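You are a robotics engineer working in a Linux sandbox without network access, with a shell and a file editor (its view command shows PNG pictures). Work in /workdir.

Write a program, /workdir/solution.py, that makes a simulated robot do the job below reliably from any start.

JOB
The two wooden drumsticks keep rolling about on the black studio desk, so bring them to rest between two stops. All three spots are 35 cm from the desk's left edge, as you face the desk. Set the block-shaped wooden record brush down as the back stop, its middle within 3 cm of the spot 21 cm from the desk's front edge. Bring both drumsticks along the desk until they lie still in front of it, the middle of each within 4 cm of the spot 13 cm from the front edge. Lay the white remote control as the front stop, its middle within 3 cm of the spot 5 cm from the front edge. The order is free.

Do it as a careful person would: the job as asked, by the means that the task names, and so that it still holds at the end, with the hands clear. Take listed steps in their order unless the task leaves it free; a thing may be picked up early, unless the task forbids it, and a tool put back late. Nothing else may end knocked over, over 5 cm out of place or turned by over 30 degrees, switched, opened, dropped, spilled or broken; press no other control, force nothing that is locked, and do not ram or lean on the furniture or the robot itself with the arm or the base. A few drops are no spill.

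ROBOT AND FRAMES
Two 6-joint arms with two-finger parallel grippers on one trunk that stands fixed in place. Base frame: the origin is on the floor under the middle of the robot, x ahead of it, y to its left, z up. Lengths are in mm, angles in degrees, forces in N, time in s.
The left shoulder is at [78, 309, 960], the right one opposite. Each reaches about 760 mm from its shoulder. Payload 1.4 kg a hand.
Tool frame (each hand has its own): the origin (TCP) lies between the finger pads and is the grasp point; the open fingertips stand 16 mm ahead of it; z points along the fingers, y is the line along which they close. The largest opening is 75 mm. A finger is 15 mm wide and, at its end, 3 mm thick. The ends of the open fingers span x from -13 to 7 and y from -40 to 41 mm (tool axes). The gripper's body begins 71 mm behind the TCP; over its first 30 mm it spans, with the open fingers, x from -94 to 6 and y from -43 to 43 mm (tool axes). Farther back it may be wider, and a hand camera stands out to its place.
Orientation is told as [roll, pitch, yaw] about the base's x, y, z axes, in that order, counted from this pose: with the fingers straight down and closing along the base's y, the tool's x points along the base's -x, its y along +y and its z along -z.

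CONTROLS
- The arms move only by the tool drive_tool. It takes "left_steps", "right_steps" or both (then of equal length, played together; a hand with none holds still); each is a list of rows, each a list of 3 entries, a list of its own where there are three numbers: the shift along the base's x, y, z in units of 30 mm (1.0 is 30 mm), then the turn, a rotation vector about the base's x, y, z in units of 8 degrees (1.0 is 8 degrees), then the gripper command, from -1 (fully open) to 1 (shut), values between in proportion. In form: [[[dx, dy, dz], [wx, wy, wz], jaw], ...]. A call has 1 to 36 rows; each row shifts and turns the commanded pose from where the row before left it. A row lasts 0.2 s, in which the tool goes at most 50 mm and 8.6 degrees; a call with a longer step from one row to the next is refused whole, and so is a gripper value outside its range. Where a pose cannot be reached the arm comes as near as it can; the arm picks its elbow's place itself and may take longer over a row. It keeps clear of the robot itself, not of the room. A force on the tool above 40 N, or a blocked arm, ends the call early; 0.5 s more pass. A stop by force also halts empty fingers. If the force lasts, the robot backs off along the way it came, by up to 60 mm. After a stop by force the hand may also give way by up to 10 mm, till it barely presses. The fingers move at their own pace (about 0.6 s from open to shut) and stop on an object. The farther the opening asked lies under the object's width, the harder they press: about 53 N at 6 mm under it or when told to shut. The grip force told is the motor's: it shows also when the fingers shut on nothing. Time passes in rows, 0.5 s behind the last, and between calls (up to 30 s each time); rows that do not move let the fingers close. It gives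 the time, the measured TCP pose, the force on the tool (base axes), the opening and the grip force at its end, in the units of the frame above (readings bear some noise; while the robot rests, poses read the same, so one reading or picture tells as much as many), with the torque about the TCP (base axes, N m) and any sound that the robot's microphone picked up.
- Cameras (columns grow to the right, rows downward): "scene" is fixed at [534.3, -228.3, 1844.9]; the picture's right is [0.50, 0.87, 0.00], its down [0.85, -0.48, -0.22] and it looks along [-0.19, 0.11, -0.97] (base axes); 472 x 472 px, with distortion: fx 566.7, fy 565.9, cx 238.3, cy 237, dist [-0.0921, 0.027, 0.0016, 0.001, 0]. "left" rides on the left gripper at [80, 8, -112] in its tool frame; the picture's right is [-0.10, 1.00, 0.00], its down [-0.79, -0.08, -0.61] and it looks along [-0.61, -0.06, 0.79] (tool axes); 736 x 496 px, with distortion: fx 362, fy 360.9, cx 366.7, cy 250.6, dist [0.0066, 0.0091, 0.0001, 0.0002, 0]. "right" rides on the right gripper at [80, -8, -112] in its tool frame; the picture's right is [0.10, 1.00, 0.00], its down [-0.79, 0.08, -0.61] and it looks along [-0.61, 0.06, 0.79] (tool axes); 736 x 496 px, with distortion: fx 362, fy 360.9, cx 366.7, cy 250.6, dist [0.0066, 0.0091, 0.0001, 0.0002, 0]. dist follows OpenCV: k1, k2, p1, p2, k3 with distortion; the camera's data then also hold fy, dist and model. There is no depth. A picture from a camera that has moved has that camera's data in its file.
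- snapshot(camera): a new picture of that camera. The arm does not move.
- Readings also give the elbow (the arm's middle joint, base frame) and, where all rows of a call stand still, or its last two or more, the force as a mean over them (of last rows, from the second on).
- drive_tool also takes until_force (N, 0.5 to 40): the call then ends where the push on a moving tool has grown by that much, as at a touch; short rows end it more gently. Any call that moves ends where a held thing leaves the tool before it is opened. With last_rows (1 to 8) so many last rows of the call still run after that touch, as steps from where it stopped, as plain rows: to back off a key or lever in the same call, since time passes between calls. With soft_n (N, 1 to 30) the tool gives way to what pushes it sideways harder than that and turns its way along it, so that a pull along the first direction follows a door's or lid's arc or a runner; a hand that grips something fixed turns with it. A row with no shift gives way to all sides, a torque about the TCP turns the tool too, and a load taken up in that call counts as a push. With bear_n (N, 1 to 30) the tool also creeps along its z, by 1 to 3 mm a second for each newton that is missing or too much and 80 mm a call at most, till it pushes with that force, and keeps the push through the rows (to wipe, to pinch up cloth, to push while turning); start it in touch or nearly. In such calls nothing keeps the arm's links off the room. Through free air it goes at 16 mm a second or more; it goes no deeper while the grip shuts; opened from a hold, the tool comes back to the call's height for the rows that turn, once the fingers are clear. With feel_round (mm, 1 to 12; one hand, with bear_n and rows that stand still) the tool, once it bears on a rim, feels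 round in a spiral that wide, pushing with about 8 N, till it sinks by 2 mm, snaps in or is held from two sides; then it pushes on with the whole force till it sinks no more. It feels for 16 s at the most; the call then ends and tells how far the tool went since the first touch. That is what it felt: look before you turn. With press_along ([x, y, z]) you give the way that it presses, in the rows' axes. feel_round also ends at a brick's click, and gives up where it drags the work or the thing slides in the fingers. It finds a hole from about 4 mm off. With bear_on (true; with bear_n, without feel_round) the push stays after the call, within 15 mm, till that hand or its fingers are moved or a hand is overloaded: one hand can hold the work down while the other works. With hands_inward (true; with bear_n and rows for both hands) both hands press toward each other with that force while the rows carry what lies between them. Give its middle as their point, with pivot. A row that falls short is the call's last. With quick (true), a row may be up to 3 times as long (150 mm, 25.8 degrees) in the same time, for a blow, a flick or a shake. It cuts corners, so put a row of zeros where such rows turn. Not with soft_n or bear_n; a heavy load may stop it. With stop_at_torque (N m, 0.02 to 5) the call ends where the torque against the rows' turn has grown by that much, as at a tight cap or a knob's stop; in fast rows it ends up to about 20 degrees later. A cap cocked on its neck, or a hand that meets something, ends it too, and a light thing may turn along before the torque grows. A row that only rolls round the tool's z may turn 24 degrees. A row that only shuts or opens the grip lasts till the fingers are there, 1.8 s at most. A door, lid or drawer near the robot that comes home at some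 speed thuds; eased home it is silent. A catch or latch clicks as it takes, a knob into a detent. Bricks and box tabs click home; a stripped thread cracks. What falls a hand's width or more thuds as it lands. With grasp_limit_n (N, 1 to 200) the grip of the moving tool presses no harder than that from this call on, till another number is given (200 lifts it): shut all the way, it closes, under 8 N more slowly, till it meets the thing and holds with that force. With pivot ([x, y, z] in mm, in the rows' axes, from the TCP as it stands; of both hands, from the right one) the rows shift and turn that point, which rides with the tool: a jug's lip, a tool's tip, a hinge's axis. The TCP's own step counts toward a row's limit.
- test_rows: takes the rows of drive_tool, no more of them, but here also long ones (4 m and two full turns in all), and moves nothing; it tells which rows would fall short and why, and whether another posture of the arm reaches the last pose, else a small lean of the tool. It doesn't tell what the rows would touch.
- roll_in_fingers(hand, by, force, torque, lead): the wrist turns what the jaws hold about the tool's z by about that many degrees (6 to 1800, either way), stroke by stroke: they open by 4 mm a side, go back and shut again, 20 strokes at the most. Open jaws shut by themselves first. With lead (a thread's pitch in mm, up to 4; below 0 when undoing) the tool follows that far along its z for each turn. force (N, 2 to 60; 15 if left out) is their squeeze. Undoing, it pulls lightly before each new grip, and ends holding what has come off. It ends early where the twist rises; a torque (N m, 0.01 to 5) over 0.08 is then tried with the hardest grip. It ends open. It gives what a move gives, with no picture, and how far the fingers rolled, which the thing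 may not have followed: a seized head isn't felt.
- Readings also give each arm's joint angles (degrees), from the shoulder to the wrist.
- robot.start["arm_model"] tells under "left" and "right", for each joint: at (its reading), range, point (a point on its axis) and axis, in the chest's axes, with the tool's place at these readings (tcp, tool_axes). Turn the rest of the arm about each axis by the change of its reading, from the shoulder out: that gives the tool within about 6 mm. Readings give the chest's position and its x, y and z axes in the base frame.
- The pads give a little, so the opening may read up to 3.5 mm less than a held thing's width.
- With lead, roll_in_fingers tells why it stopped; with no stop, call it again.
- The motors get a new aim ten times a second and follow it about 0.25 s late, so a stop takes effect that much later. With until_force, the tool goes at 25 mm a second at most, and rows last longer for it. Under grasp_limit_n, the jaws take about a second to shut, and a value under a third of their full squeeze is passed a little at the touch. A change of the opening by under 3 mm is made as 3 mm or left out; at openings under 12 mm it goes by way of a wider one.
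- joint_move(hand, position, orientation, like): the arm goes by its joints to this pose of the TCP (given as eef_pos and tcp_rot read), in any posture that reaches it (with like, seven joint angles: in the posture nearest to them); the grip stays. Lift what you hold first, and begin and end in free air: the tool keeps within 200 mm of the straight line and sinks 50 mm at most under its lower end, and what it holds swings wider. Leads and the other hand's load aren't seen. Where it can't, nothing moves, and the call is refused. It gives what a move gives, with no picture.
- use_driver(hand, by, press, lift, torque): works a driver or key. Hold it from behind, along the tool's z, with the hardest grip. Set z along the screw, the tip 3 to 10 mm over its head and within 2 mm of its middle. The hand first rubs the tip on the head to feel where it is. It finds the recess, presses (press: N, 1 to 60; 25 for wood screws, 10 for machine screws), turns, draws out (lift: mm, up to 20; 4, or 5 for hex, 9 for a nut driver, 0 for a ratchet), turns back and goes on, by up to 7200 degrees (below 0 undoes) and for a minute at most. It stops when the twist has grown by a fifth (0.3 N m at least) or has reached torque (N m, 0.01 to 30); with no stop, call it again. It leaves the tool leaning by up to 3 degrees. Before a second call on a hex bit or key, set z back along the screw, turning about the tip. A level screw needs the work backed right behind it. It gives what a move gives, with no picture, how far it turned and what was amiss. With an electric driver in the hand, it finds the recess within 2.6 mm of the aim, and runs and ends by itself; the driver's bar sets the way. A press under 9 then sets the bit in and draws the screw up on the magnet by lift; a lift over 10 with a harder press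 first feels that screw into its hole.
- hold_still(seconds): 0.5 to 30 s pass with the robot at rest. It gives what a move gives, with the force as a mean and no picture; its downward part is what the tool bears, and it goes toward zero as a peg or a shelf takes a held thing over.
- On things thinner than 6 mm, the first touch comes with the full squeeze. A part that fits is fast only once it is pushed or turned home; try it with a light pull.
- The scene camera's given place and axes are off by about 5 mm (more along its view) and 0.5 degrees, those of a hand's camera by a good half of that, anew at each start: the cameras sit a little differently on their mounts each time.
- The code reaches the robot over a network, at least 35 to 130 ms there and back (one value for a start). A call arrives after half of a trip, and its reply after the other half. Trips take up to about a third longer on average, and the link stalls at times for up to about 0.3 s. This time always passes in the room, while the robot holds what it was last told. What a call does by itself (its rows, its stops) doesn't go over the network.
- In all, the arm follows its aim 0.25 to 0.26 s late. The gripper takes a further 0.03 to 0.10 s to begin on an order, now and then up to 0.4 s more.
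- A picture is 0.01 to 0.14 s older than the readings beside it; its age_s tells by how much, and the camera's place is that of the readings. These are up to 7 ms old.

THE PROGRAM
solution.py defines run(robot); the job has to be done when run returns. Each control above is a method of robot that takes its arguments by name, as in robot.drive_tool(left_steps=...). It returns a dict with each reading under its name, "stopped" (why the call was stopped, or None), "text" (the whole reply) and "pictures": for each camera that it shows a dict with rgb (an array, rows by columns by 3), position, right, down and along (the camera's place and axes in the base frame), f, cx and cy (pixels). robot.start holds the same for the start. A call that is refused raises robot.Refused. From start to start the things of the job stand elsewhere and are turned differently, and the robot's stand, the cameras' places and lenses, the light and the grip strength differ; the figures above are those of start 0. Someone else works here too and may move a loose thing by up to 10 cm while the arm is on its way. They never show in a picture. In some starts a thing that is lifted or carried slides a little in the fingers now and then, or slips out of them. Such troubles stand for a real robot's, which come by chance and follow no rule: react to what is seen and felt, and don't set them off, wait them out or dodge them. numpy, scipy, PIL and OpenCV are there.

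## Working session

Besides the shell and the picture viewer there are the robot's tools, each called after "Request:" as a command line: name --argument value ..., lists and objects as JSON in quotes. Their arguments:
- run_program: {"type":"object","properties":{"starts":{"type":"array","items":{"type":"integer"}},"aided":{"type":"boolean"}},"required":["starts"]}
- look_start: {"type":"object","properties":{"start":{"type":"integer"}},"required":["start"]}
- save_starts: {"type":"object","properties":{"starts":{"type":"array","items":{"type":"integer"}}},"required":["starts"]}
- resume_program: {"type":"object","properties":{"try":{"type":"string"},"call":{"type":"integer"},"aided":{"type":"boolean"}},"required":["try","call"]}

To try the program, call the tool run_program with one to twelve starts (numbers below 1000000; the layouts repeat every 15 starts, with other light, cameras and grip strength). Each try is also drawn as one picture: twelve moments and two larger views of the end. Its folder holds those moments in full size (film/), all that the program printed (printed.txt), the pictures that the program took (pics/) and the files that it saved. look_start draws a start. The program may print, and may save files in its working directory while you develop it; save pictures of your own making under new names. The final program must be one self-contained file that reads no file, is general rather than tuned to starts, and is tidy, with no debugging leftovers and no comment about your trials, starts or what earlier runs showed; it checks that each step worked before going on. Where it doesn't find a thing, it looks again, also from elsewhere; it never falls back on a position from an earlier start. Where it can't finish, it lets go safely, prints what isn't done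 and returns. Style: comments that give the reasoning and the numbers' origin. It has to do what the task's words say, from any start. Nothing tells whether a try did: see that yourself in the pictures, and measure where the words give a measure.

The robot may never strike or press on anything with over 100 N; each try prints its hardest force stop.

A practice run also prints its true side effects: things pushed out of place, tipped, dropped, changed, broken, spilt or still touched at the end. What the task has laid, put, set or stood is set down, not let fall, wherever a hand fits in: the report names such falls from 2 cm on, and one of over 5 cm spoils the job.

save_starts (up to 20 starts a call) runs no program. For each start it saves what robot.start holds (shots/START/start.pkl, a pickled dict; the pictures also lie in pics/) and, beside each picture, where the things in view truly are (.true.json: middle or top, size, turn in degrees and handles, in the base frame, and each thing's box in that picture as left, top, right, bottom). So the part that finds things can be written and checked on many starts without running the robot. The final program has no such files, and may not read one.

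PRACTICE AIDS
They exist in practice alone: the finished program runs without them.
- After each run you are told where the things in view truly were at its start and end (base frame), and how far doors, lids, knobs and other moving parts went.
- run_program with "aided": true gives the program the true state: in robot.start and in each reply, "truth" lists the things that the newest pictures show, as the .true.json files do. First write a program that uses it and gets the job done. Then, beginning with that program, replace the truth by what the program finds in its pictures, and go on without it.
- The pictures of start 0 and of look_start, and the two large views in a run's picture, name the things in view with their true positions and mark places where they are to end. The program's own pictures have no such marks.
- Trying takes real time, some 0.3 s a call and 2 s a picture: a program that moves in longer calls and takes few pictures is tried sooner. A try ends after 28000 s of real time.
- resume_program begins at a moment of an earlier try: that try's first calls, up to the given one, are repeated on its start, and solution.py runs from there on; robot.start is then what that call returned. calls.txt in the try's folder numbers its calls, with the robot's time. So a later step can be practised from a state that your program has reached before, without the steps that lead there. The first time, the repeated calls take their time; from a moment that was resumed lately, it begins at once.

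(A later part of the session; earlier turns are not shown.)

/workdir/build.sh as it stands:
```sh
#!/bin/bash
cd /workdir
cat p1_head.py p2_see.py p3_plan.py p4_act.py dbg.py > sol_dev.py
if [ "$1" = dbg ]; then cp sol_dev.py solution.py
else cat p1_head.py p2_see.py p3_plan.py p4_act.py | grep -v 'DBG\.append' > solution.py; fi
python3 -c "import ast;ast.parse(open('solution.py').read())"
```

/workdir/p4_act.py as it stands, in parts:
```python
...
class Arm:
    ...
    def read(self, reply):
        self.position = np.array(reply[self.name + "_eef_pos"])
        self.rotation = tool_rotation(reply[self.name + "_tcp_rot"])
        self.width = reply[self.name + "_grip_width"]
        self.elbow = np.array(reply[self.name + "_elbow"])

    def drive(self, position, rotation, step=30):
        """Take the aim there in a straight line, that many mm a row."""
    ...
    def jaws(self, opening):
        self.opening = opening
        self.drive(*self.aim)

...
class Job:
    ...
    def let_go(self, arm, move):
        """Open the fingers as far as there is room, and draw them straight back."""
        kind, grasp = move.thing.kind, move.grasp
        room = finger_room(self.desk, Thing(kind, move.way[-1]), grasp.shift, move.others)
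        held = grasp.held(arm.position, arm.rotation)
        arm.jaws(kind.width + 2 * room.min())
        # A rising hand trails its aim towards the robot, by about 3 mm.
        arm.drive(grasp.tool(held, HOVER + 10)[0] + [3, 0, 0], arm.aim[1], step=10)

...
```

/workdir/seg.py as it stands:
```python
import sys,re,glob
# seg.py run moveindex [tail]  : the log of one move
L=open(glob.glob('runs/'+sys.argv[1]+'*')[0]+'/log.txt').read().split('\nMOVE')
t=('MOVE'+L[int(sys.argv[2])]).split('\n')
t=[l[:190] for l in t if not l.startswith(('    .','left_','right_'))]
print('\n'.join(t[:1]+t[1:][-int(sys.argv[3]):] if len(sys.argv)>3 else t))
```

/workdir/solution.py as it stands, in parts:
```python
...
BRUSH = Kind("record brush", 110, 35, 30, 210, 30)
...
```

View /workdir/m.png

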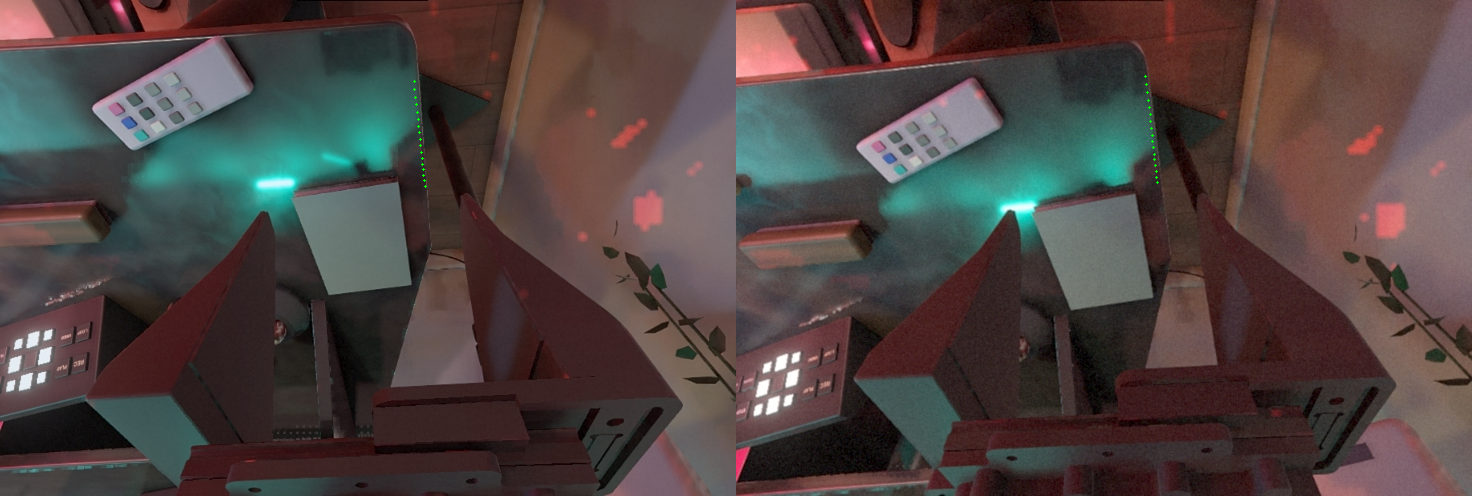

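```bash
cd /workdir && python3 seg.py 020_start266 2 22 | cut -c1-170; echo; python3 seg.py 020_start266 3 18 | cut -c1-170; echo; python3 seg.py 020_start214 4 60 | grep -v WATCH | cut -c1-170
```

```text
MOVE ('drumstick', array([ -1.,   0., -20.,   0.,   0.]), ['(437.4,-288.2,90.3)', '(437.4,-288.2,90.3)', '(493.3,-287.6,90.6)', '(490.9,-48.8,90.6)'], 0.0, None)
  #54 t92 r [ 485.6 -212.1  797.7] lag [-2.2 -5.6  1.8] [-1.4 -0.2 -0.1] w 13.5 F [-9  0  1]
  #55 snap17 scene velv[543, -55, 795]92 drum[485, -216, 788]90/t15 drum[366, -239, 787]93 remo[378, 178, 787]20
  WATCH (493.6,-212.1,90.6) -> (493.3,-212.1,90.5)
  #56 t98 r [ 483.6 -127.5  798.7] lag [-2.6 -4.7  2.8] [-0.9 -0.4 -0.1] w 13.3 F [-5 -1  0]
  #57 snap18 scene velv[543, -55, 795]92 drum[484, -131, 789]90/t15 drum[366, -239, 787]93 remo[378, 178, 787]20
  WATCH (491.3,-127.5,90.6) -> (491.0,-127.5,90.2)
  #58 t102 r [487.  -47.9 799. ] lag [ 0.9 -3.8  3.1] [-0.6 -0.6 -0.1] w 13.3 F [-6 -4  0]
  #59 t103 r [486.9 -47.7 798.6] lag [ 3.7 -2.9  2.7] [-0.6 -0.7 -0.2] w 13.3 F [2 2 1]
  #60 t104 r [486.4 -47.7 797.9] lag [ 5.6 -2.1  2. ] [-0.4 -1.1 -0.2] w 13.3 F [6 1 2]
  #61 t105 r [486.2 -47.9 797.9] lag [ 7.4 -1.5  2. ] [-0.2 -1.5 -0.2] w 13.3 F [6 2 2]
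  #62 t105 r [485.9 -47.9 798. ] lag [ 9.1 -0.9  2.1] [ 0.1 -1.9 -0.2] w 13.3 F [6 2 1]
  #63 t106 r [485.1 -48.3 798. ] lag [10.  -0.7  2.1] [ 0.2 -2.  -0.1] w 13.3 F [8 2 1]
  #64 snap19 scene velv[543, -55, 795]92 drum[486, -51, 788]90/t15 drum[366, -239, 787]93 remo[378, 178, 787]20
  WATCH (492.5,-48.3,90.6) -> (492.1,-48.3,90.3)
  #65 t110 r [485.  -48.3 797.6] lag [ 9.9 -0.7  9.8] [ 0.2 -2.  -0.1] w 13.3 F [7 2 4]
  #66 t111 r [484.5 -48.5 798.2] lag [ 9.4 -0.9 -0.3] [ 0.2 -2.1 -0.2] w 13.3 F [4 1 0]
  touch 1.3
  #67 t112 r [487.7 -48.2 798.6] lag [12.6 -0.6  0.1] [ 0.3 -2.8 -0.1] w 36.1 F [5 2 0]
  #68 t114 r [483.5 -73.4 850.3] lag [ -4.4  -1.2 -12.1] [-0.9  1.1 -0.3] w 36.4 F [-2  0 -2]
  #69 t118 r [ 163.6 -401.1  995.5] lag [-1.4 -1.1 -4.5] [ 0.4 -0.  -0.2] w 36.4 F [-1  3 -4]
  #70 snap20 scene velv[543, -55, 795]92 drum[472, -52, 787]90/t100 drum[366, -239, 787]93 remo[378, 178, 787]20
SURVEY (355.2,299.8,0.6) reco(548.5,-49.5,91.5) drum(478.9,-46.5,90.3) drum(372.8,-236.2,93.5) remo(383.9,183.4,110.3)

MOVE ('drumstick', array([ -1.,   0., -20.,   0.,   0.]), ['(478.9,-46.5,90.3)', '(478.9,-46.5,90.3)', '(490.8,-46.4,90.6)', '(490.9,-48.8,90.6)'], 0.0, None)
  touch 0.3
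  #78 t132 r [468.9 -46.5 797.2] lag [0.7 1.2 2.1] [ 0.4 -0.6  0. ] w 13.5 F [0 0 2]
  #79 snap23 scene velv[543, -55, 795]92 drum[469, -52, 787]90/t97 drum[366, -239, 787]93 remo[378, 178, 787]20
  WATCH (479.6,-46.4,90.5) -> (479.6,-46.4,90.5)
  #80 t136 r [474.8 -47.5 797.2] lag [-4.6  0.2  2.1] [-0.7 -0.2 -0.1] w 13.5 F [-6 -3  2]
  #81 t137 r [479.5 -46.6 797.5] lag [-4.2  0.2  2.4] [-0.6 -0.3 -0.3] w 13.5 F [-6 -3  1]
  #82 snap24 scene velv[543, -55, 795]92 drum[478, -50, 787]90/t98 drum[366, -239, 787]93 remo[378, 178, 787]20
  WATCH (490.2,-46.5,90.4) -> (490.2,-46.5,90.4)
  #83 snap25 scene velv[543, -55, 795]92 drum[478, -50, 787]90/t98 drum[366, -239, 787]93 remo[378, 178, 787]20
  WATCH (490.2,-46.5,90.4) -> (490.2,-46.5,90.4)
  #84 t143 r [480.1 -46.2 797.1] lag [-3.6  0.6  8.8] [-0.5 -0.3 -0.3] w 13.5 F [-6 -4  3]
  #85 t144 r [480.6 -47.1 798.1] lag [-3.1 -0.3  0.4] [-0.5 -0.3 -0.2] w 13.5 F [-7 -3 -1]
  touch 0.4
  #86 t145 r [481.  -46.9 798.2] lag [-2.7 -0.1  0.5] [-0.2 -0.3 -0. ] w 36.4 F [-5 -2  1]
  #87 t147 r [479.6 -71.3 849. ] lag [ -4.5  -0.5 -13.4] [-0.8  0.8  0. ] w 36.4 F [ 3  2 -2]
  #88 t152 r [ 163.5 -398.6  995. ] lag [-1.5  1.4 -5. ] [ 0.2 -0.1 -0.1] w 36.4 F [-1  2 -2]
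  #89 snap26 scene velv[543, -55, 795]92 drum[479, -51, 787]90/t99 drum[366, -239, 787]93 remo[378, 178, 787]20
SURVEY (355.2,299.8,0.6) reco(548.5,-49.4,91.6) drum(486.0,-44.8,90.6) drum(372.8,-236.2,93.5) remo(383.9,183.2,110.3)

MOVE ('remote control', array([   1., -180.,  -20.,    0.,    0.]), ['(401.1,98.9,110.0)', '(397.0,-63.5,90.4)'], 0.0, None)
  #96 t169 l [391.5 122.7 853.5] lag [-2.8  5.   1.1] [ 0.  -0.1  0.5] w 64.0 F [1 0 0]
  #97 snap29 left velv[555, -59, 795]91 drum[492, -65, 787]90/t9 drum[460, -65, 787]90/t9 remo[400, 101, 787]20
  CLOSE (-21.7,-1.9,0.4)
  #98 t171 l [402.7  96.2 822.5] lag [-3.7  3.6  2.1] [-0.1  0.4  0.1] w 64.0 F [-4  3  0]
  #99 snap30 left velv[555, -59, 795]91 drum[492, -65, 787]90/t9 drum[460, -65, 787]90/t9 remo[400, 101, 787]20
  CLOSE (-12.0,2.9,-0.8)
  #100 t173 l [406.   90.4 804.7] lag [-0.5  4.1  4.4] [-0.3  0.2  0.2] w 64.0 F [-2  2  2]
  #101 t174 l [406.8  87.2 803.9] lag [2.8 1.3 5.4] [-0.5 -0.2  0. ] w 64.0 F [0 1 1]
  #102 t175 l [405.4  88.  802. ] lag [4.2 0.2 4.6] [-0.4 -0.3  0. ] w 64.0 F [ 4 -1  2]
  #103 t176 l [405.5  87.8 801. ] lag [ 4.3  0.  15.1] [-0.5 -0.4  0. ] w 63.6 F [3 0 9]
  #104 t177 l [405.2  87.7 802. ] lag [ 4.  -0.1  2.6] [-0.5 -0.4  0.1] w 64.0 F [ 5 -2  1]
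  touch 4.6
  #105 t179 l [406.1  87.9 801.9] lag [4.9 0.1 2.5] [-0.4 -1.   0.2] w 39.6 F [ 2 -1  0]
  #106 t180 l [398.4  91.  808.4] lag [-0.6  2.8 -5.1] [0.3 0.2 0.2] w 39.6 F [ 4 -2 -4]
  #107 t181 l [399.   91.2 812.7] lag [-4.4  5.1 -6.9] [0.6 0.7 0.3] w 39.6 F [-2  2 -3]
  #108 t182 l [403.7  88.4 819. ] lag [-3.1  4.3 -2.9] [0.3 0.4 0.1] w 39.6 F [-5  4 -1]
  #109 snap31 scene velv[555, -59, 795]91 drum[492, -65, 787]90/t9 drum[460, -65, 787]90/t9 remo[404, 103, 805]19/t2
  #110 t185 l [405.8  34.1 819.5] lag [0.2 4.2 0.6] [0.1 0.1 0.6] w 39.6 F [-4  2 -1]
  #111 t186 l [405.8  32.3 819.4] lag [2.8 2.3 3.3] [-0.2 -0.   0.4] w 39.6 F [-1  2  0]
  #112 t186 l [400.9  34.4 813.5] lag [ 0.2  3.1 -0.3] [0.1 0.3 0.3] w 39.6 F [ 4 -1  0]
  #113 snap32 scene velv[555, -59, 795]91 drum[492, -65, 787]90/t9 drum[460, -65, 787]90/t9 remo[403, 51, 798]12/t2
  #114 t189 l [401.5 -20.2 817.1] lag [0.6 2.8 0.8] [-0.1 -0.   0.4] w 39.6 F [-5  5 -1]
  #115 snap33 scene velv[555, -59, 795]91 drum[492, -65, 787]90/t9 drum[460, -65, 787]90/t9 remo[406, -3, 801]6/t1
  #116 t193 l [400.  -73.8 816.7] lag [0.8 3.  1.5] [-0.1 -0.2  0.5] w 39.6 F [-6  6 -1]
  #117 snap34 scene velv[555, -59, 795]91 drum[492, -65, 787]90/t9 drum[460, -65, 787]90/t9 remo[406, -55, 800]179/t1
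  #118 t195 l [399.8 -74.9 808.9] lag [0.8 2.1 3.4] [ 0.1 -0.1  0.6] w 39.6 F [0 0 0]
  #119 t197 l [402.9 -79.6 803.7] lag [ 3.9 -2.6 12.1] [-0.9 -0.8  0.4] w 39.6 F [ 3 -3  4]
  #120 t198 l [402.8 -79.3 804.6] lag [ 3.8 -2.3  1.3] [-0.9 -0.8  0.4] w 39.6 F [ 0  0 -1]
  touch 2.6
  #121 t199 l [396.4 -77.7 804.9] lag [-2.6 -0.7  1.6] [-0.4  0.5  0.2] w 63.3 F [0 0 0]
  #122 t201 l [401.6 -52.7 851.2] lag [ -4.3   2.9 -11.2] [0.8 0.8 0. ] w 63.6 F [ 3 -4 -2]
  #123 t205 l [166.1 358.2 996.9] lag [ 1.1 -1.8 -3.1] [-0.4 -0.  -0.2] w 63.6 F [ 0 -2 -3]
  #124 snap35 scene velv[555, -59, 795]91 drum[492, -65, 787]90/t9 drum[460, -65, 787]90/t9 remo[409, -60, 787]179
SURVEY (351.8,286.3,0.4) reco(555.4,-61.7,91.5) drum(492.1,-65.0,90.3) drum(459.7,-65.0,90.0) remo(409.7,-62.2,88.8)
```

```bash
cd /workdir && python3 - <<'E'
s=open('p4_act.py').read()
s=s.replace('''        arm.jaws(kind.width + 2 * room.min())
''','''        # The aim comes to where the hand is, or the hand would spring to it as it leaves the desk.
        arm.opening = kind.width + 2 * room.min()
        arm.drive(np.array([*arm.position[:2], arm.aim[0][2]]), arm.aim[1])
''')
open('p4_act.py','w').write(s)
E
./build.sh dbg; cat >> solution.py <<'E'

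_fb, _fs, _sv = find_block, find_sticks, Job.survey
_n = [0]
def find_block(p, kind, *a):
    return None if _n[0] <= 3 and _n[0] > 0 and kind is BRUSH and p["rgb"].shape[1] < 600 else _fb(p, kind, *a)
def find_sticks(p, *a, **k):
    return [] if _n[0] in (3, 4) and _in[0] and p["rgb"].shape[1] < 600 else _fs(p, *a, **k)
_in = [0]
def _s(self):
    _n[0] += 1; _in[0] = 1
    r = _sv(self); _in[0] = 0
    return r
Job.survey = _s
E
```

```text
(no output)
```

Request:
run_program --starts '[301,308]' --aided true

```text
start 301: the program ran to its end; ended at 281 s after 159 calls; force stops 0; side effects: none; picture: runs/021_start301/film.png
truly, at the start (base frame, mm): velvet brush middle [525.0, 18.0, 795.0], turned -90.0 degrees; studio desk top [490.0, -520.0, 780.0], turned -90.0 degrees; drumstick middle [430.0, -293.0, 787.0], turned -90.0 degrees; drumstick middle [394.0, -249.0, 787.0], turned 91.0 degrees; remote control middle [386.0, 208.0, 787.0], turned -160.0 degrees; remote control brightness eight key middle [370.0, 217.0, 794.0], slid to -0.0 (shut 0.0, open 1.0); remote control brightness seven key middle [381.0, 221.0, 794.0], slid to -0.0 (shut 0.0, open 1.0); remote control brightness six key middle [392.0, 225.0, 794.0], slid to -0.0 (shut 0.0, open 1.0); remote control brightness five key middle [377.0, 200.0, 794.0], slid to -0.0 (shut 0.0, open 1.0); remote control brightness four key middle [387.0, 204.0, 794.0], slid to -0.0 (shut 0.0, open 1.0); remote control brightness three key middle [398.0, 208.0, 794.0], slid to -0.0 (shut 0.0, open 1.0); remote control brightness two key middle [383.0, 183.0, 794.0], slid to -0.0 (shut 0.0, open 1.0); remote control brightness one key middle [394.0, 187.0, 794.0], slid to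 -0.0 (shut 0.0, open 1.0); remote control white key middle [404.0, 191.0, 794.0], slid to -0.0 (shut 0.0, open 1.0); remote control pink key middle [389.0, 166.0, 794.0], slid to -0.0 (shut 0.0, open 1.0); remote control blue key middle [400.0, 170.0, 794.0], slid to -0.0 (shut 0.0, open 1.0)
truly, at the end (base frame, mm): velvet brush middle [550.0, -54.0, 795.0], turned -90.0 degrees; studio desk top [490.0, -520.0, 780.0], turned -90.0 degrees; drumstick middle [491.0, -51.0, 787.0], turned -90.0 degrees; drumstick middle [454.0, -50.0, 787.0], turned 90.0 degrees; remote control middle [394.0, -66.0, 787.0], turned -180.0 degrees; music keyboard low g key middle [376.0, -415.0, 643.0], turned to -0.0 degrees (shut 0.0, open 4.0); music keyboard low a key middle [376.0, -439.0, 643.0], turned to -0.0 degrees (shut 0.0, open 4.0); music keyboard low f key middle [383.0, -390.0, 643.0], turned to -0.0 degrees (shut 0.0, open 4.0); music keyboard low d key middle [376.0, -345.0, 643.0], turned to -0.0 degrees (shut 0.0, open 4.0); music keyboard low e key middle [383.0, -370.0, 643.0], turned to -0.0 degrees (shut 0.0, open 4.0); music keyboard low b key middle [383.0, -464.0, 643.0], turned to -0.0 degrees (shut 0.0, open 4.0); music keyboard middle c key middle [383.0, -484.0, 643.0], turned to -0.0 degrees (shut 0.0, open 4.0); remote control pink key middle [383.0, -106.0, 794.0], slid to -0.0 (shut 0.0, open 1.0); music keyboard middle d key middle [376.0, -509.0, 643.0], turned to -0.0 degrees (shut 0.0, open 4.0); music keyboard low c key middle [383.0, -320.0, 643.0], turned to -0.0 degrees (shut 0.0, open 4.0); music keyboard low f sharp key middle [415.0, -404.0, 649.0], turned to -0.0 degrees (shut 0.0, open 4.0)
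truly, parts that move: remote control brightness eight key slides from 0 (shut) to 1 (open) mm: -0 at the start, -0 to -0 on the way, -0 at the end; remote control brightness seven key slides from 0 (shut) to 1 (open) mm: -0 at the start, -0 to -0 on the way, -0 at the end; remote control brightness six key slides from 0 (shut) to 1 (open) mm: -0 at the start, -0 to -0 on the way, -0 at the end; remote control brightness five key slides from 0 (shut) to 1 (open) mm: -0 at the start, -0 to -0 on the way, -0 at the end; remote control brightness four key slides from 0 (shut) to 1 (open) mm: -0 at the start, -0 to -0 on the way, -0 at the end; remote control brightness three key slides from 0 (shut) to 1 (open) mm: -0 at the start, -0 to -0 on the way, -0 at the end; remote control brightness two key slides from 0 (shut) to 1 (open) mm: -0 at the start, -0 to -0 on the way, -0 at the end; remote control brightness one key slides from 0 (shut) to 1 (open) mm: -0 at the start, -0 to -0 on the way, -0 at the end
Moving the record brush: the record brush is no longer where it was seen; looking again.
Done: record brush 14 mm from its spot.
Done: drumstick 11 mm from its spot.
Done: drumstick 30 mm from its spot.
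Done: remote control 13 mm from its spot.

start 308: the program ran to its end; ended at 325 s after 192 calls; force stops 0; side effects: none; picture: runs/021_start308/film.png
truly, at the start (base frame, mm): velvet brush middle [494.0, -72.0, 795.0], turned -90.0 degrees; studio desk top [490.0, -520.0, 780.0], turned -90.0 degrees; drumstick middle [430.0, -293.0, 787.0], turned -90.0 degrees; drumstick middle [385.0, -293.0, 787.0], turned -90.0 degrees; remote control middle [388.0, 96.0, 787.0], turned -160.0 degrees; remote control brightness eight key middle [372.0, 105.0, 794.0], slid to -0.0 (shut 0.0, open 1.0); remote control brightness five key middle [379.0, 88.0, 794.0], slid to -0.0 (shut 0.0, open 1.0); remote control brightness two key middle [385.0, 71.0, 794.0], slid to -0.0 (shut 0.0, open 1.0); remote control pink key middle [391.0, 54.0, 794.0], slid to -0.0 (shut 0.0, open 1.0); remote control brightness seven key middle [383.0, 109.0, 794.0], slid to -0.0 (shut 0.0, open 1.0); remote control brightness four key middle [389.0, 92.0, 794.0], slid to -0.0 (shut 0.0, open 1.0); remote control brightness one key middle [396.0, 75.0, 794.0], slid to -0.0 (shut 0.0, open 1.0); remote control blue key middle [402.0, 58.0, 794.0], slid to -0.0 (shut 0.0, open 1.0); remote control brightness six key middle [394.0, 113.0, 794.0], slid to -0.0 (shut 0.0, open 1.0); remote control brightness three key middle [400.0, 96.0, 794.0], slid to -0.0 (shut 0.0, open 1.0); remote control white key middle [406.0, 79.0, 794.0], slid to -0.0 (shut 0.0, open 1.0)
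truly, at the end (base frame, mm): velvet brush middle [559.0, -46.0, 795.0], turned -90.0 degrees; studio desk top [490.0, -520.0, 780.0], turned -90.0 degrees; drumstick middle [493.0, -48.0, 787.0], turned -91.0 degrees; drumstick middle [459.0, -50.0, 787.0], turned -90.0 degrees; remote control middle [395.0, -62.0, 787.0], turned 180.0 degrees; music keyboard low g key middle [376.0, -415.0, 643.0], turned to -0.0 degrees (shut 0.0, open 4.0); music keyboard low a key middle [376.0, -439.0, 643.0], turned to -0.0 degrees (shut 0.0, open 4.0); music keyboard low f key middle [383.0, -390.0, 643.0], turned to -0.0 degrees (shut 0.0, open 4.0); music keyboard low d key middle [376.0, -345.0, 643.0], turned to -0.0 degrees (shut 0.0, open 4.0); music keyboard low e key middle [383.0, -370.0, 643.0], turned to -0.0 degrees (shut 0.0, open 4.0); music keyboard low b key middle [383.0, -464.0, 643.0], turned to -0.0 degrees (shut 0.0, open 4.0); music keyboard middle c key middle [383.0, -484.0, 643.0], turned to -0.0 degrees (shut 0.0, open 4.0); music keyboard middle d key middle [376.0, -509.0, 643.0], turned to -0.0 degrees (shut 0.0, open 4.0); music keyboard low c key middle [383.0, -320.0, 643.0], turned to -0.0 degrees (shut 0.0, open 4.0); remote control pink key middle [383.0, -102.0, 794.0], slid to -0.0 (shut 0.0, open 1.0); music keyboard low f sharp key middle [415.0, -404.0, 649.0], turned to -0.0 degrees (shut 0.0, open 4.0)
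truly, parts that move: remote control brightness eight key slides from 0 (shut) to 1 (open) mm: -0 at the start, -0 to -0 on the way, -0 at the end; remote control brightness five key slides from 0 (shut) to 1 (open) mm: -0 at the start, -0 to -0 on the way, -0 at the end; remote control brightness two key slides from 0 (shut) to 1 (open) mm: -0 at the start, -0 to -0 on the way, -0 at the end; remote control pink key slides from 0 (shut) to 1 (open) mm: -0 at the start, -0 to -0 on the way, -0 at the end; remote control brightness seven key slides from 0 (shut) to 1 (open) mm: -0 at the start, -0 to -0 on the way, -0 at the end; remote control brightness four key slides from 0 (shut) to 1 (open) mm: -0 at the start, -0 to -0 on the way, -0 at the end; remote control brightness one key slides from 0 (shut) to 1 (open) mm: -0 at the start, -0 to -0 on the way, -0 at the end; remote control blue key slides from 0 (shut) to 1 (open) mm: -0 at the start, -0 to -0 on the way, -0 at the end
Moving the record brush: a drumstick has moved; looking again.
Moving the record brush: a drumstick has moved; looking again.
Done: record brush 7 mm from its spot.
Done: drumstick 13 mm from its spot.
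Done: drumstick 24 mm from its spot.
Done: remote control 14 mm from its spot.
```

```bash
cd /workdir && ./build.sh dbg; for s in 301 308; do echo == $s; grep -E "^SURVEY|^MOVE|MISHAP|CLOSE" runs/021_start$s/log.txt | cut -c1-170 | head -24; done; sed -n '/^SURVEY/,/^MOVE/p' runs/021_start308/log.txt | grep -E "snap|\. " | cut -c1-30 | tr -s ' \n' ' ' | cut -c1-1800
```

```text
== 301
SURVEY (354.5,297.2,0.4) reco(493.7,35.1,88.7) drum(434.1,-286.5,90.3) drum(397.2,-244.1,91.1) remo(389.5,212.6,110.0)
  CLOSE (5.3,3.2,-1.5)
  CLOSE (1.0,-1.7,0.1)
SURVEY (354.5,297.2,0.4) reco(494.8,35.5,87.6) drum(434.1,-286.5,90.3) drum(397.2,-244.6,91.0) remo(389.3,212.9,110.3)
SURVEY (352.2,297.2,0.4) reco(494.5,36.4,92.8) drum(426.3,-285.4,91.5) drum(389.1,-244.3,92.5) remo(387.0,213.0,110.1)
MOVE ('record brush', array([ -1.,   0., -32., -20.,   0.]), ['(494.5,36.4,92.8)', '(555.3,-51.6,90.4)'], 0.0, None)
  CLOSE (-46.3,-1.9,-2.3)
SURVEY (352.2,297.2,0.4) reco(489.0,-14.6,90.3) drum(426.3,-285.4,91.5) drum(389.1,-243.8,92.5) remo(387.1,212.5,110.2)
MOVE ('record brush', array([ -1.,   0., -32.,   0.,  -7.]), ['(489.0,-14.6,90.3)', '(555.3,-51.6,90.4)'], 0.0, None)
  CLOSE (-13.2,4.5,0.7)
  CLOSE (-11.8,-0.5,-0.2)
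SURVEY (352.2,297.2,0.4) reco(550.7,-50.2,90.3) drum(431.9,-286.5,89.9) drum(394.9,-244.6,91.1) remo(387.1,212.8,110.1)
MOVE ('drumstick', array([ -1.,   0., -20.,   0.,   0.]), ['(431.9,-286.5,89.9)', '(431.3,-186.5,89.9)', '(493.2,-186.1,90.4)', '(492.3,-52.0,90.4)'], 0.0, None)
  CLOSE (-0.1,7.0,0.9)
  CLOSE (0.0,-1.9,0.1)
SURVEY (352.2,297.2,0.4) reco(550.4,-49.8,90.3) drum(491.6,-43.5,90.0) drum(394.8,-244.6,91.1) remo(387.0,212.9,110.4)
MOVE ('drumstick', array([ -1.,   0., -16.,   0.,   0.]), ['(394.8,-244.6,91.1)', '(394.8,-244.6,91.1)', '(459.5,-244.3,90.4)', '(458.3,-52.2,90.4)'], 0.0, None)
  CLOSE (-0.1,5.9,1.0)
  CLOSE (-0.0,-1.2,-0.0)
SURVEY (352.2,297.2,0.4) reco(550.4,-49.6,90.3) drum(491.8,-43.5,90.1) drum(455.2,-45.5,90.0) remo(387.1,212.6,110.3)
MOVE ('remote control', array([   1., -180.,  -20.,    0.,    0.]), ['(387.1,212.6,110.3)', '(395.3,-52.5,90.4)'], 0.0, None)
  CLOSE (5.6,2.7,-1.9)
  CLOSE (3.8,-2.3,0.3)
SURVEY (352.2,297.2,0.4) reco(550.5,-49.6,90.4) drum(491.8,-43.5,90.1) drum(455.2,-45.0,90.0) remo(394.9,-61.4,89.8)
== 308
SURVEY (350.8,297.9,0.3) reco(478.6,-81.8,89.6) drum(430.9,-294.0,90.1) drum(385.1,-294.5,90.0) remo(387.8,97.2,110.5)
  CLOSE (-2.7,4.5,-2.0)
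  CLOSE (-2.2,-0.6,0.0)
SURVEY (350.8,297.9,0.3) reco(476.5,-80.8,87.1) drum(430.9,-294.0,90.1) drum(385.1,-294.5,90.0) remo(387.8,97.2,110.5)
SURVEY (347.6,297.9,0.3) reco(478.6,-82.7,89.5) drum(412.2,-282.5,87.0) drum(369.5,-280.2,87.3) remo(384.4,97.6,110.7)
MOVE ('record brush', array([  -1., -180.,   20.,    0.,    0.]), ['(478.6,-82.7,89.5)', '(552.6,-50.9,90.3)'], 0.0, None)
  CLOSE (16.3,-13.0,-2.3)
  CLOSE (7.1,-0.0,0.9)
  MISHAP in watch a drumstick has moved
SURVEY (347.6,297.9,0.3) reco(483.5,-70.2,93.5) drum(411.8,-282.4,87.0) drum(368.9,-280.7,87.3) remo(384.6,97.5,110.6)
MOVE ('record brush', array([  -1., -180.,   24.,  -10.,    0.]), ['(483.5,-70.2,93.5)', '(552.6,-50.9,90.3)'], 0.0, None)
  CLOSE (0.8,-1.1,-2.9)
  CLOSE (0.4,-0.8,1.3)
  MISHAP in watch a drumstick has moved
SURVEY (347.6,297.9,0.3) reco(480.2,-66.9,95.2) drum(428.0,-294.0,90.2) drum(381.9,-294.5,90.0) remo(384.5,97.5,110.5)
MOVE ('record brush', array([ -1.,   0., -32.,   0.,  -7.]), ['(480.2,-66.9,95.2)', '(552.6,-50.9,90.3)'], 0.0, None)
  CLOSE (0.9,-1.5,-1.7)
  CLOSE (0.4,-1.0,0.1)
SURVEY (347.6,297.9,0.3) reco(556.8,-45.1,90.4) drum(428.0,-294.0,90.2) drum(382.1,-294.5,89.9) remo(384.8,97.0,110.5)
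MOVE ('drumstick', array([ -1.,   0., -20.,   0.,   0.]), ['(428.0,-294.0,90.2)', '(428.0,-294.0,90.2)', '(491.1,-293.6,90.3)', '(489.6,-51.3,90.3)'], 0.0, None)
  CLOSE (-0.1,-1.8,-2.2)
  CLOSE (-0.0,-0.7,-0.1)
SURVEY (347.6,297.9,0.3) reco(556.6,-44.7,90.0) drum(491.2,-46.3,89.3) drum(381.9,-294.5,90.0) remo(384.7,97.3,110.5)
MOVE ('drumstick', array([ -1.,   0., -16.,   0.,   0.]), ['(381.9,-294.5,90.0)', '(381.9,-294.5,90.0)', '(457.1,-294.1,90.3)', '(455.6,-51.5,90.3)'], 0.0, None)
 #10 t22 l [388. 101.3 856.8 #11 snap5 left velv[494, -72 . remote control 0.4 #12 t24 l [387.4 90.3 820. #13 snap6 left velv[494, -72 . remote control 0.4 #14 t26 l [384.4 92.4 858.6 #16 snap7 scene velv[494, -7 . remote control 0.44 . stick 439.36 . stick 417.12 . stick 72.01 #18 snap8 scene velv[494, -7 . stick 438.8 . stick 417.9 . stick 67.52 #20 snap9 left velv[494, -72 #21 t38 l [167.7 362.2 999. . record brush 0.32 . stick 31.5 #22 snap10 scene velv[494, - . remote control 0.45 #24 snap11 scene velv[494, - #26 snap12 left velv[494, -7 . record brush 0.32 . stick 35.25 #28 t51 l [378.9 150.7 973.8 #29 snap13 left velv[494, -7 . stick 81.33 . stick 36.99 #32 snap14 right velv[494, - . stick 357.4 . stick 326.79 . stick 62.23 . stick 24.76 
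```

```bash
cd /workdir && cat build.sh && wc p1_head.py p2_see.py p3_plan.py p4_act.py && cat p1_head.py
```

```text
#!/bin/bash
cd /workdir
cat p1_head.py p2_see.py p3_plan.py p4_act.py dbg.py > sol_dev.py
if [ "$1" = dbg ]; then cp sol_dev.py solution.py
else cat p1_head.py p2_see.py p3_plan.py p4_act.py | grep -v 'DBG\.append' > solution.py; fi
python3 -c "import ast;ast.parse(open('solution.py').read())"
  110   625  4306 p1_head.py
  277  1912 14199 p2_see.py
  241  1668 11983 p3_plan.py
  422  2578 21738 p4_act.py
 1050  6783 52226 total
"""Bring two drumsticks to rest between a record brush and a remote control.

The program goes round one loop: with both arms drawn back it measures the desk and the four
things in the scene camera, moves one thing that is not at its spot, and looks again.  A thing
that slipped, or that someone has moved, is thus simply found at a new place.

A pose on the desk is (x, y, direction of the long side in radians), in the base frame.
"""
from collections import defaultdict
from contextlib import suppress
from typing import NamedTuple

import cv2
import numpy as np
from scipy.spatial.transform import Rotation

DESK_Z = 780.0           # height of the desk's top; each grasp feels for it as well
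FROM_LEFT = 350.0        # all three spots, from the task
EDGE_LEAN = 0.11         # the desk's left edge runs outward by this much per mm of depth
FREE_DEPTH = 260.0       # the desk's own gear begins this far from its front edge
STICK_SPACING = 34.0     # leaves 20 mm between the sticks, for a finger to open in
MARGIN = 8.0             # the least gap that is planned between two things
FINGER_ROOM = 12.0       # how far an open finger stands off a thing where nothing is beside it
HOVER = 55.0             # fingertips over the desk on arrival: the brush's height and the arm's sag
CARRY = 14.0             # a block is carried no higher than it takes to clear the desk
MOST_MOVES = 30          # four are needed; more where things block each other or a try fails
GRIP_FORCE = 22.0        # many times the weight of any of the things
LEFT, RIGHT = 1, -1


class Kind(NamedTuple):
    """A thing's own measures and the task's measures for it, in mm."""
    name: str
    length: float
    width: float
    height: float
    from_front: float
    tolerance: float


BRUSH = Kind("record brush", 110, 35, 30, 210, 30)
STICK = Kind("drumstick", 405, 14, 14, 130, 40)
REMOTE = Kind("remote control", 120, 40, 14, 50, 30)


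# ---------------------------------------------------------------- geometry on the desk

def axes(angle):
    """Unit vectors along a direction and to its left."""
    c, s = np.cos(angle), np.sin(angle)
    return np.stack([c, s], -1), np.stack([-s, c], -1)


def half_turn(angle):
    """The shortest turn that does the same to a thing whose ends count alike."""
    return (angle + np.pi / 2) % np.pi - np.pi / 2


def placed(poses, points):
    """Points given in a thing's own axes, for each of its poses."""
    poses = np.asarray(poses)[..., None, :]
    along, across = axes(poses[..., 2])
    return poses[..., :2] + points[:, :1] * along + points[:, 1:] * across


def relative(pose, points):
    """Points in a thing's own axes."""
    return (points - pose[:2]) @ np.stack(axes(pose[2]), -1)


def grid(*ranges):
    """All combinations of the given values, one to a row."""
    return np.stack(np.meshgrid(*ranges, indexing="ij"), -1).reshape(-1, len(ranges))


def spread(half, step):
    """Values from -half to half."""
    return np.linspace(-half, half, int(round(2 * half / step)) + 1)


class Thing(NamedTuple):
    kind: Kind
    pose: np.ndarray

    def outline(self):
        """Points about 5 mm apart round the thing, in its own axes."""
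        length, width = self.kind.length / 2, self.kind.width / 2
        return np.concatenate([grid(spread(length, 5), [-width, width]),
                               grid([-length, length], spread(width, 5))])

    def distance(self, points):
        """How far points lie outside the thing; below zero inside it."""
        beyond = np.abs(relative(self.pose, points)) - [self.kind.length / 2, self.kind.width / 2]
        return np.linalg.norm(np.maximum(beyond, 0), axis=-1) + np.minimum(beyond.max(-1), 0)


class Desk(NamedTuple):
    """The desk's own frame: depth from its front edge, and distance from its left edge."""
    corner: np.ndarray   # a pose whose direction points to the back

    def measure(self, points):
        """Points as (from the front edge, from the left edge)."""
        return relative(self.corner, points) * [1, -1]

    def pose(self, from_front, from_left):
        """The pose of a thing that lies there, parallel to the front edge."""
        middle = placed(self.corner, np.array([[from_front, -from_left]]))[0]
        return np.array([*middle, self.corner[2] + np.pi / 2])
```

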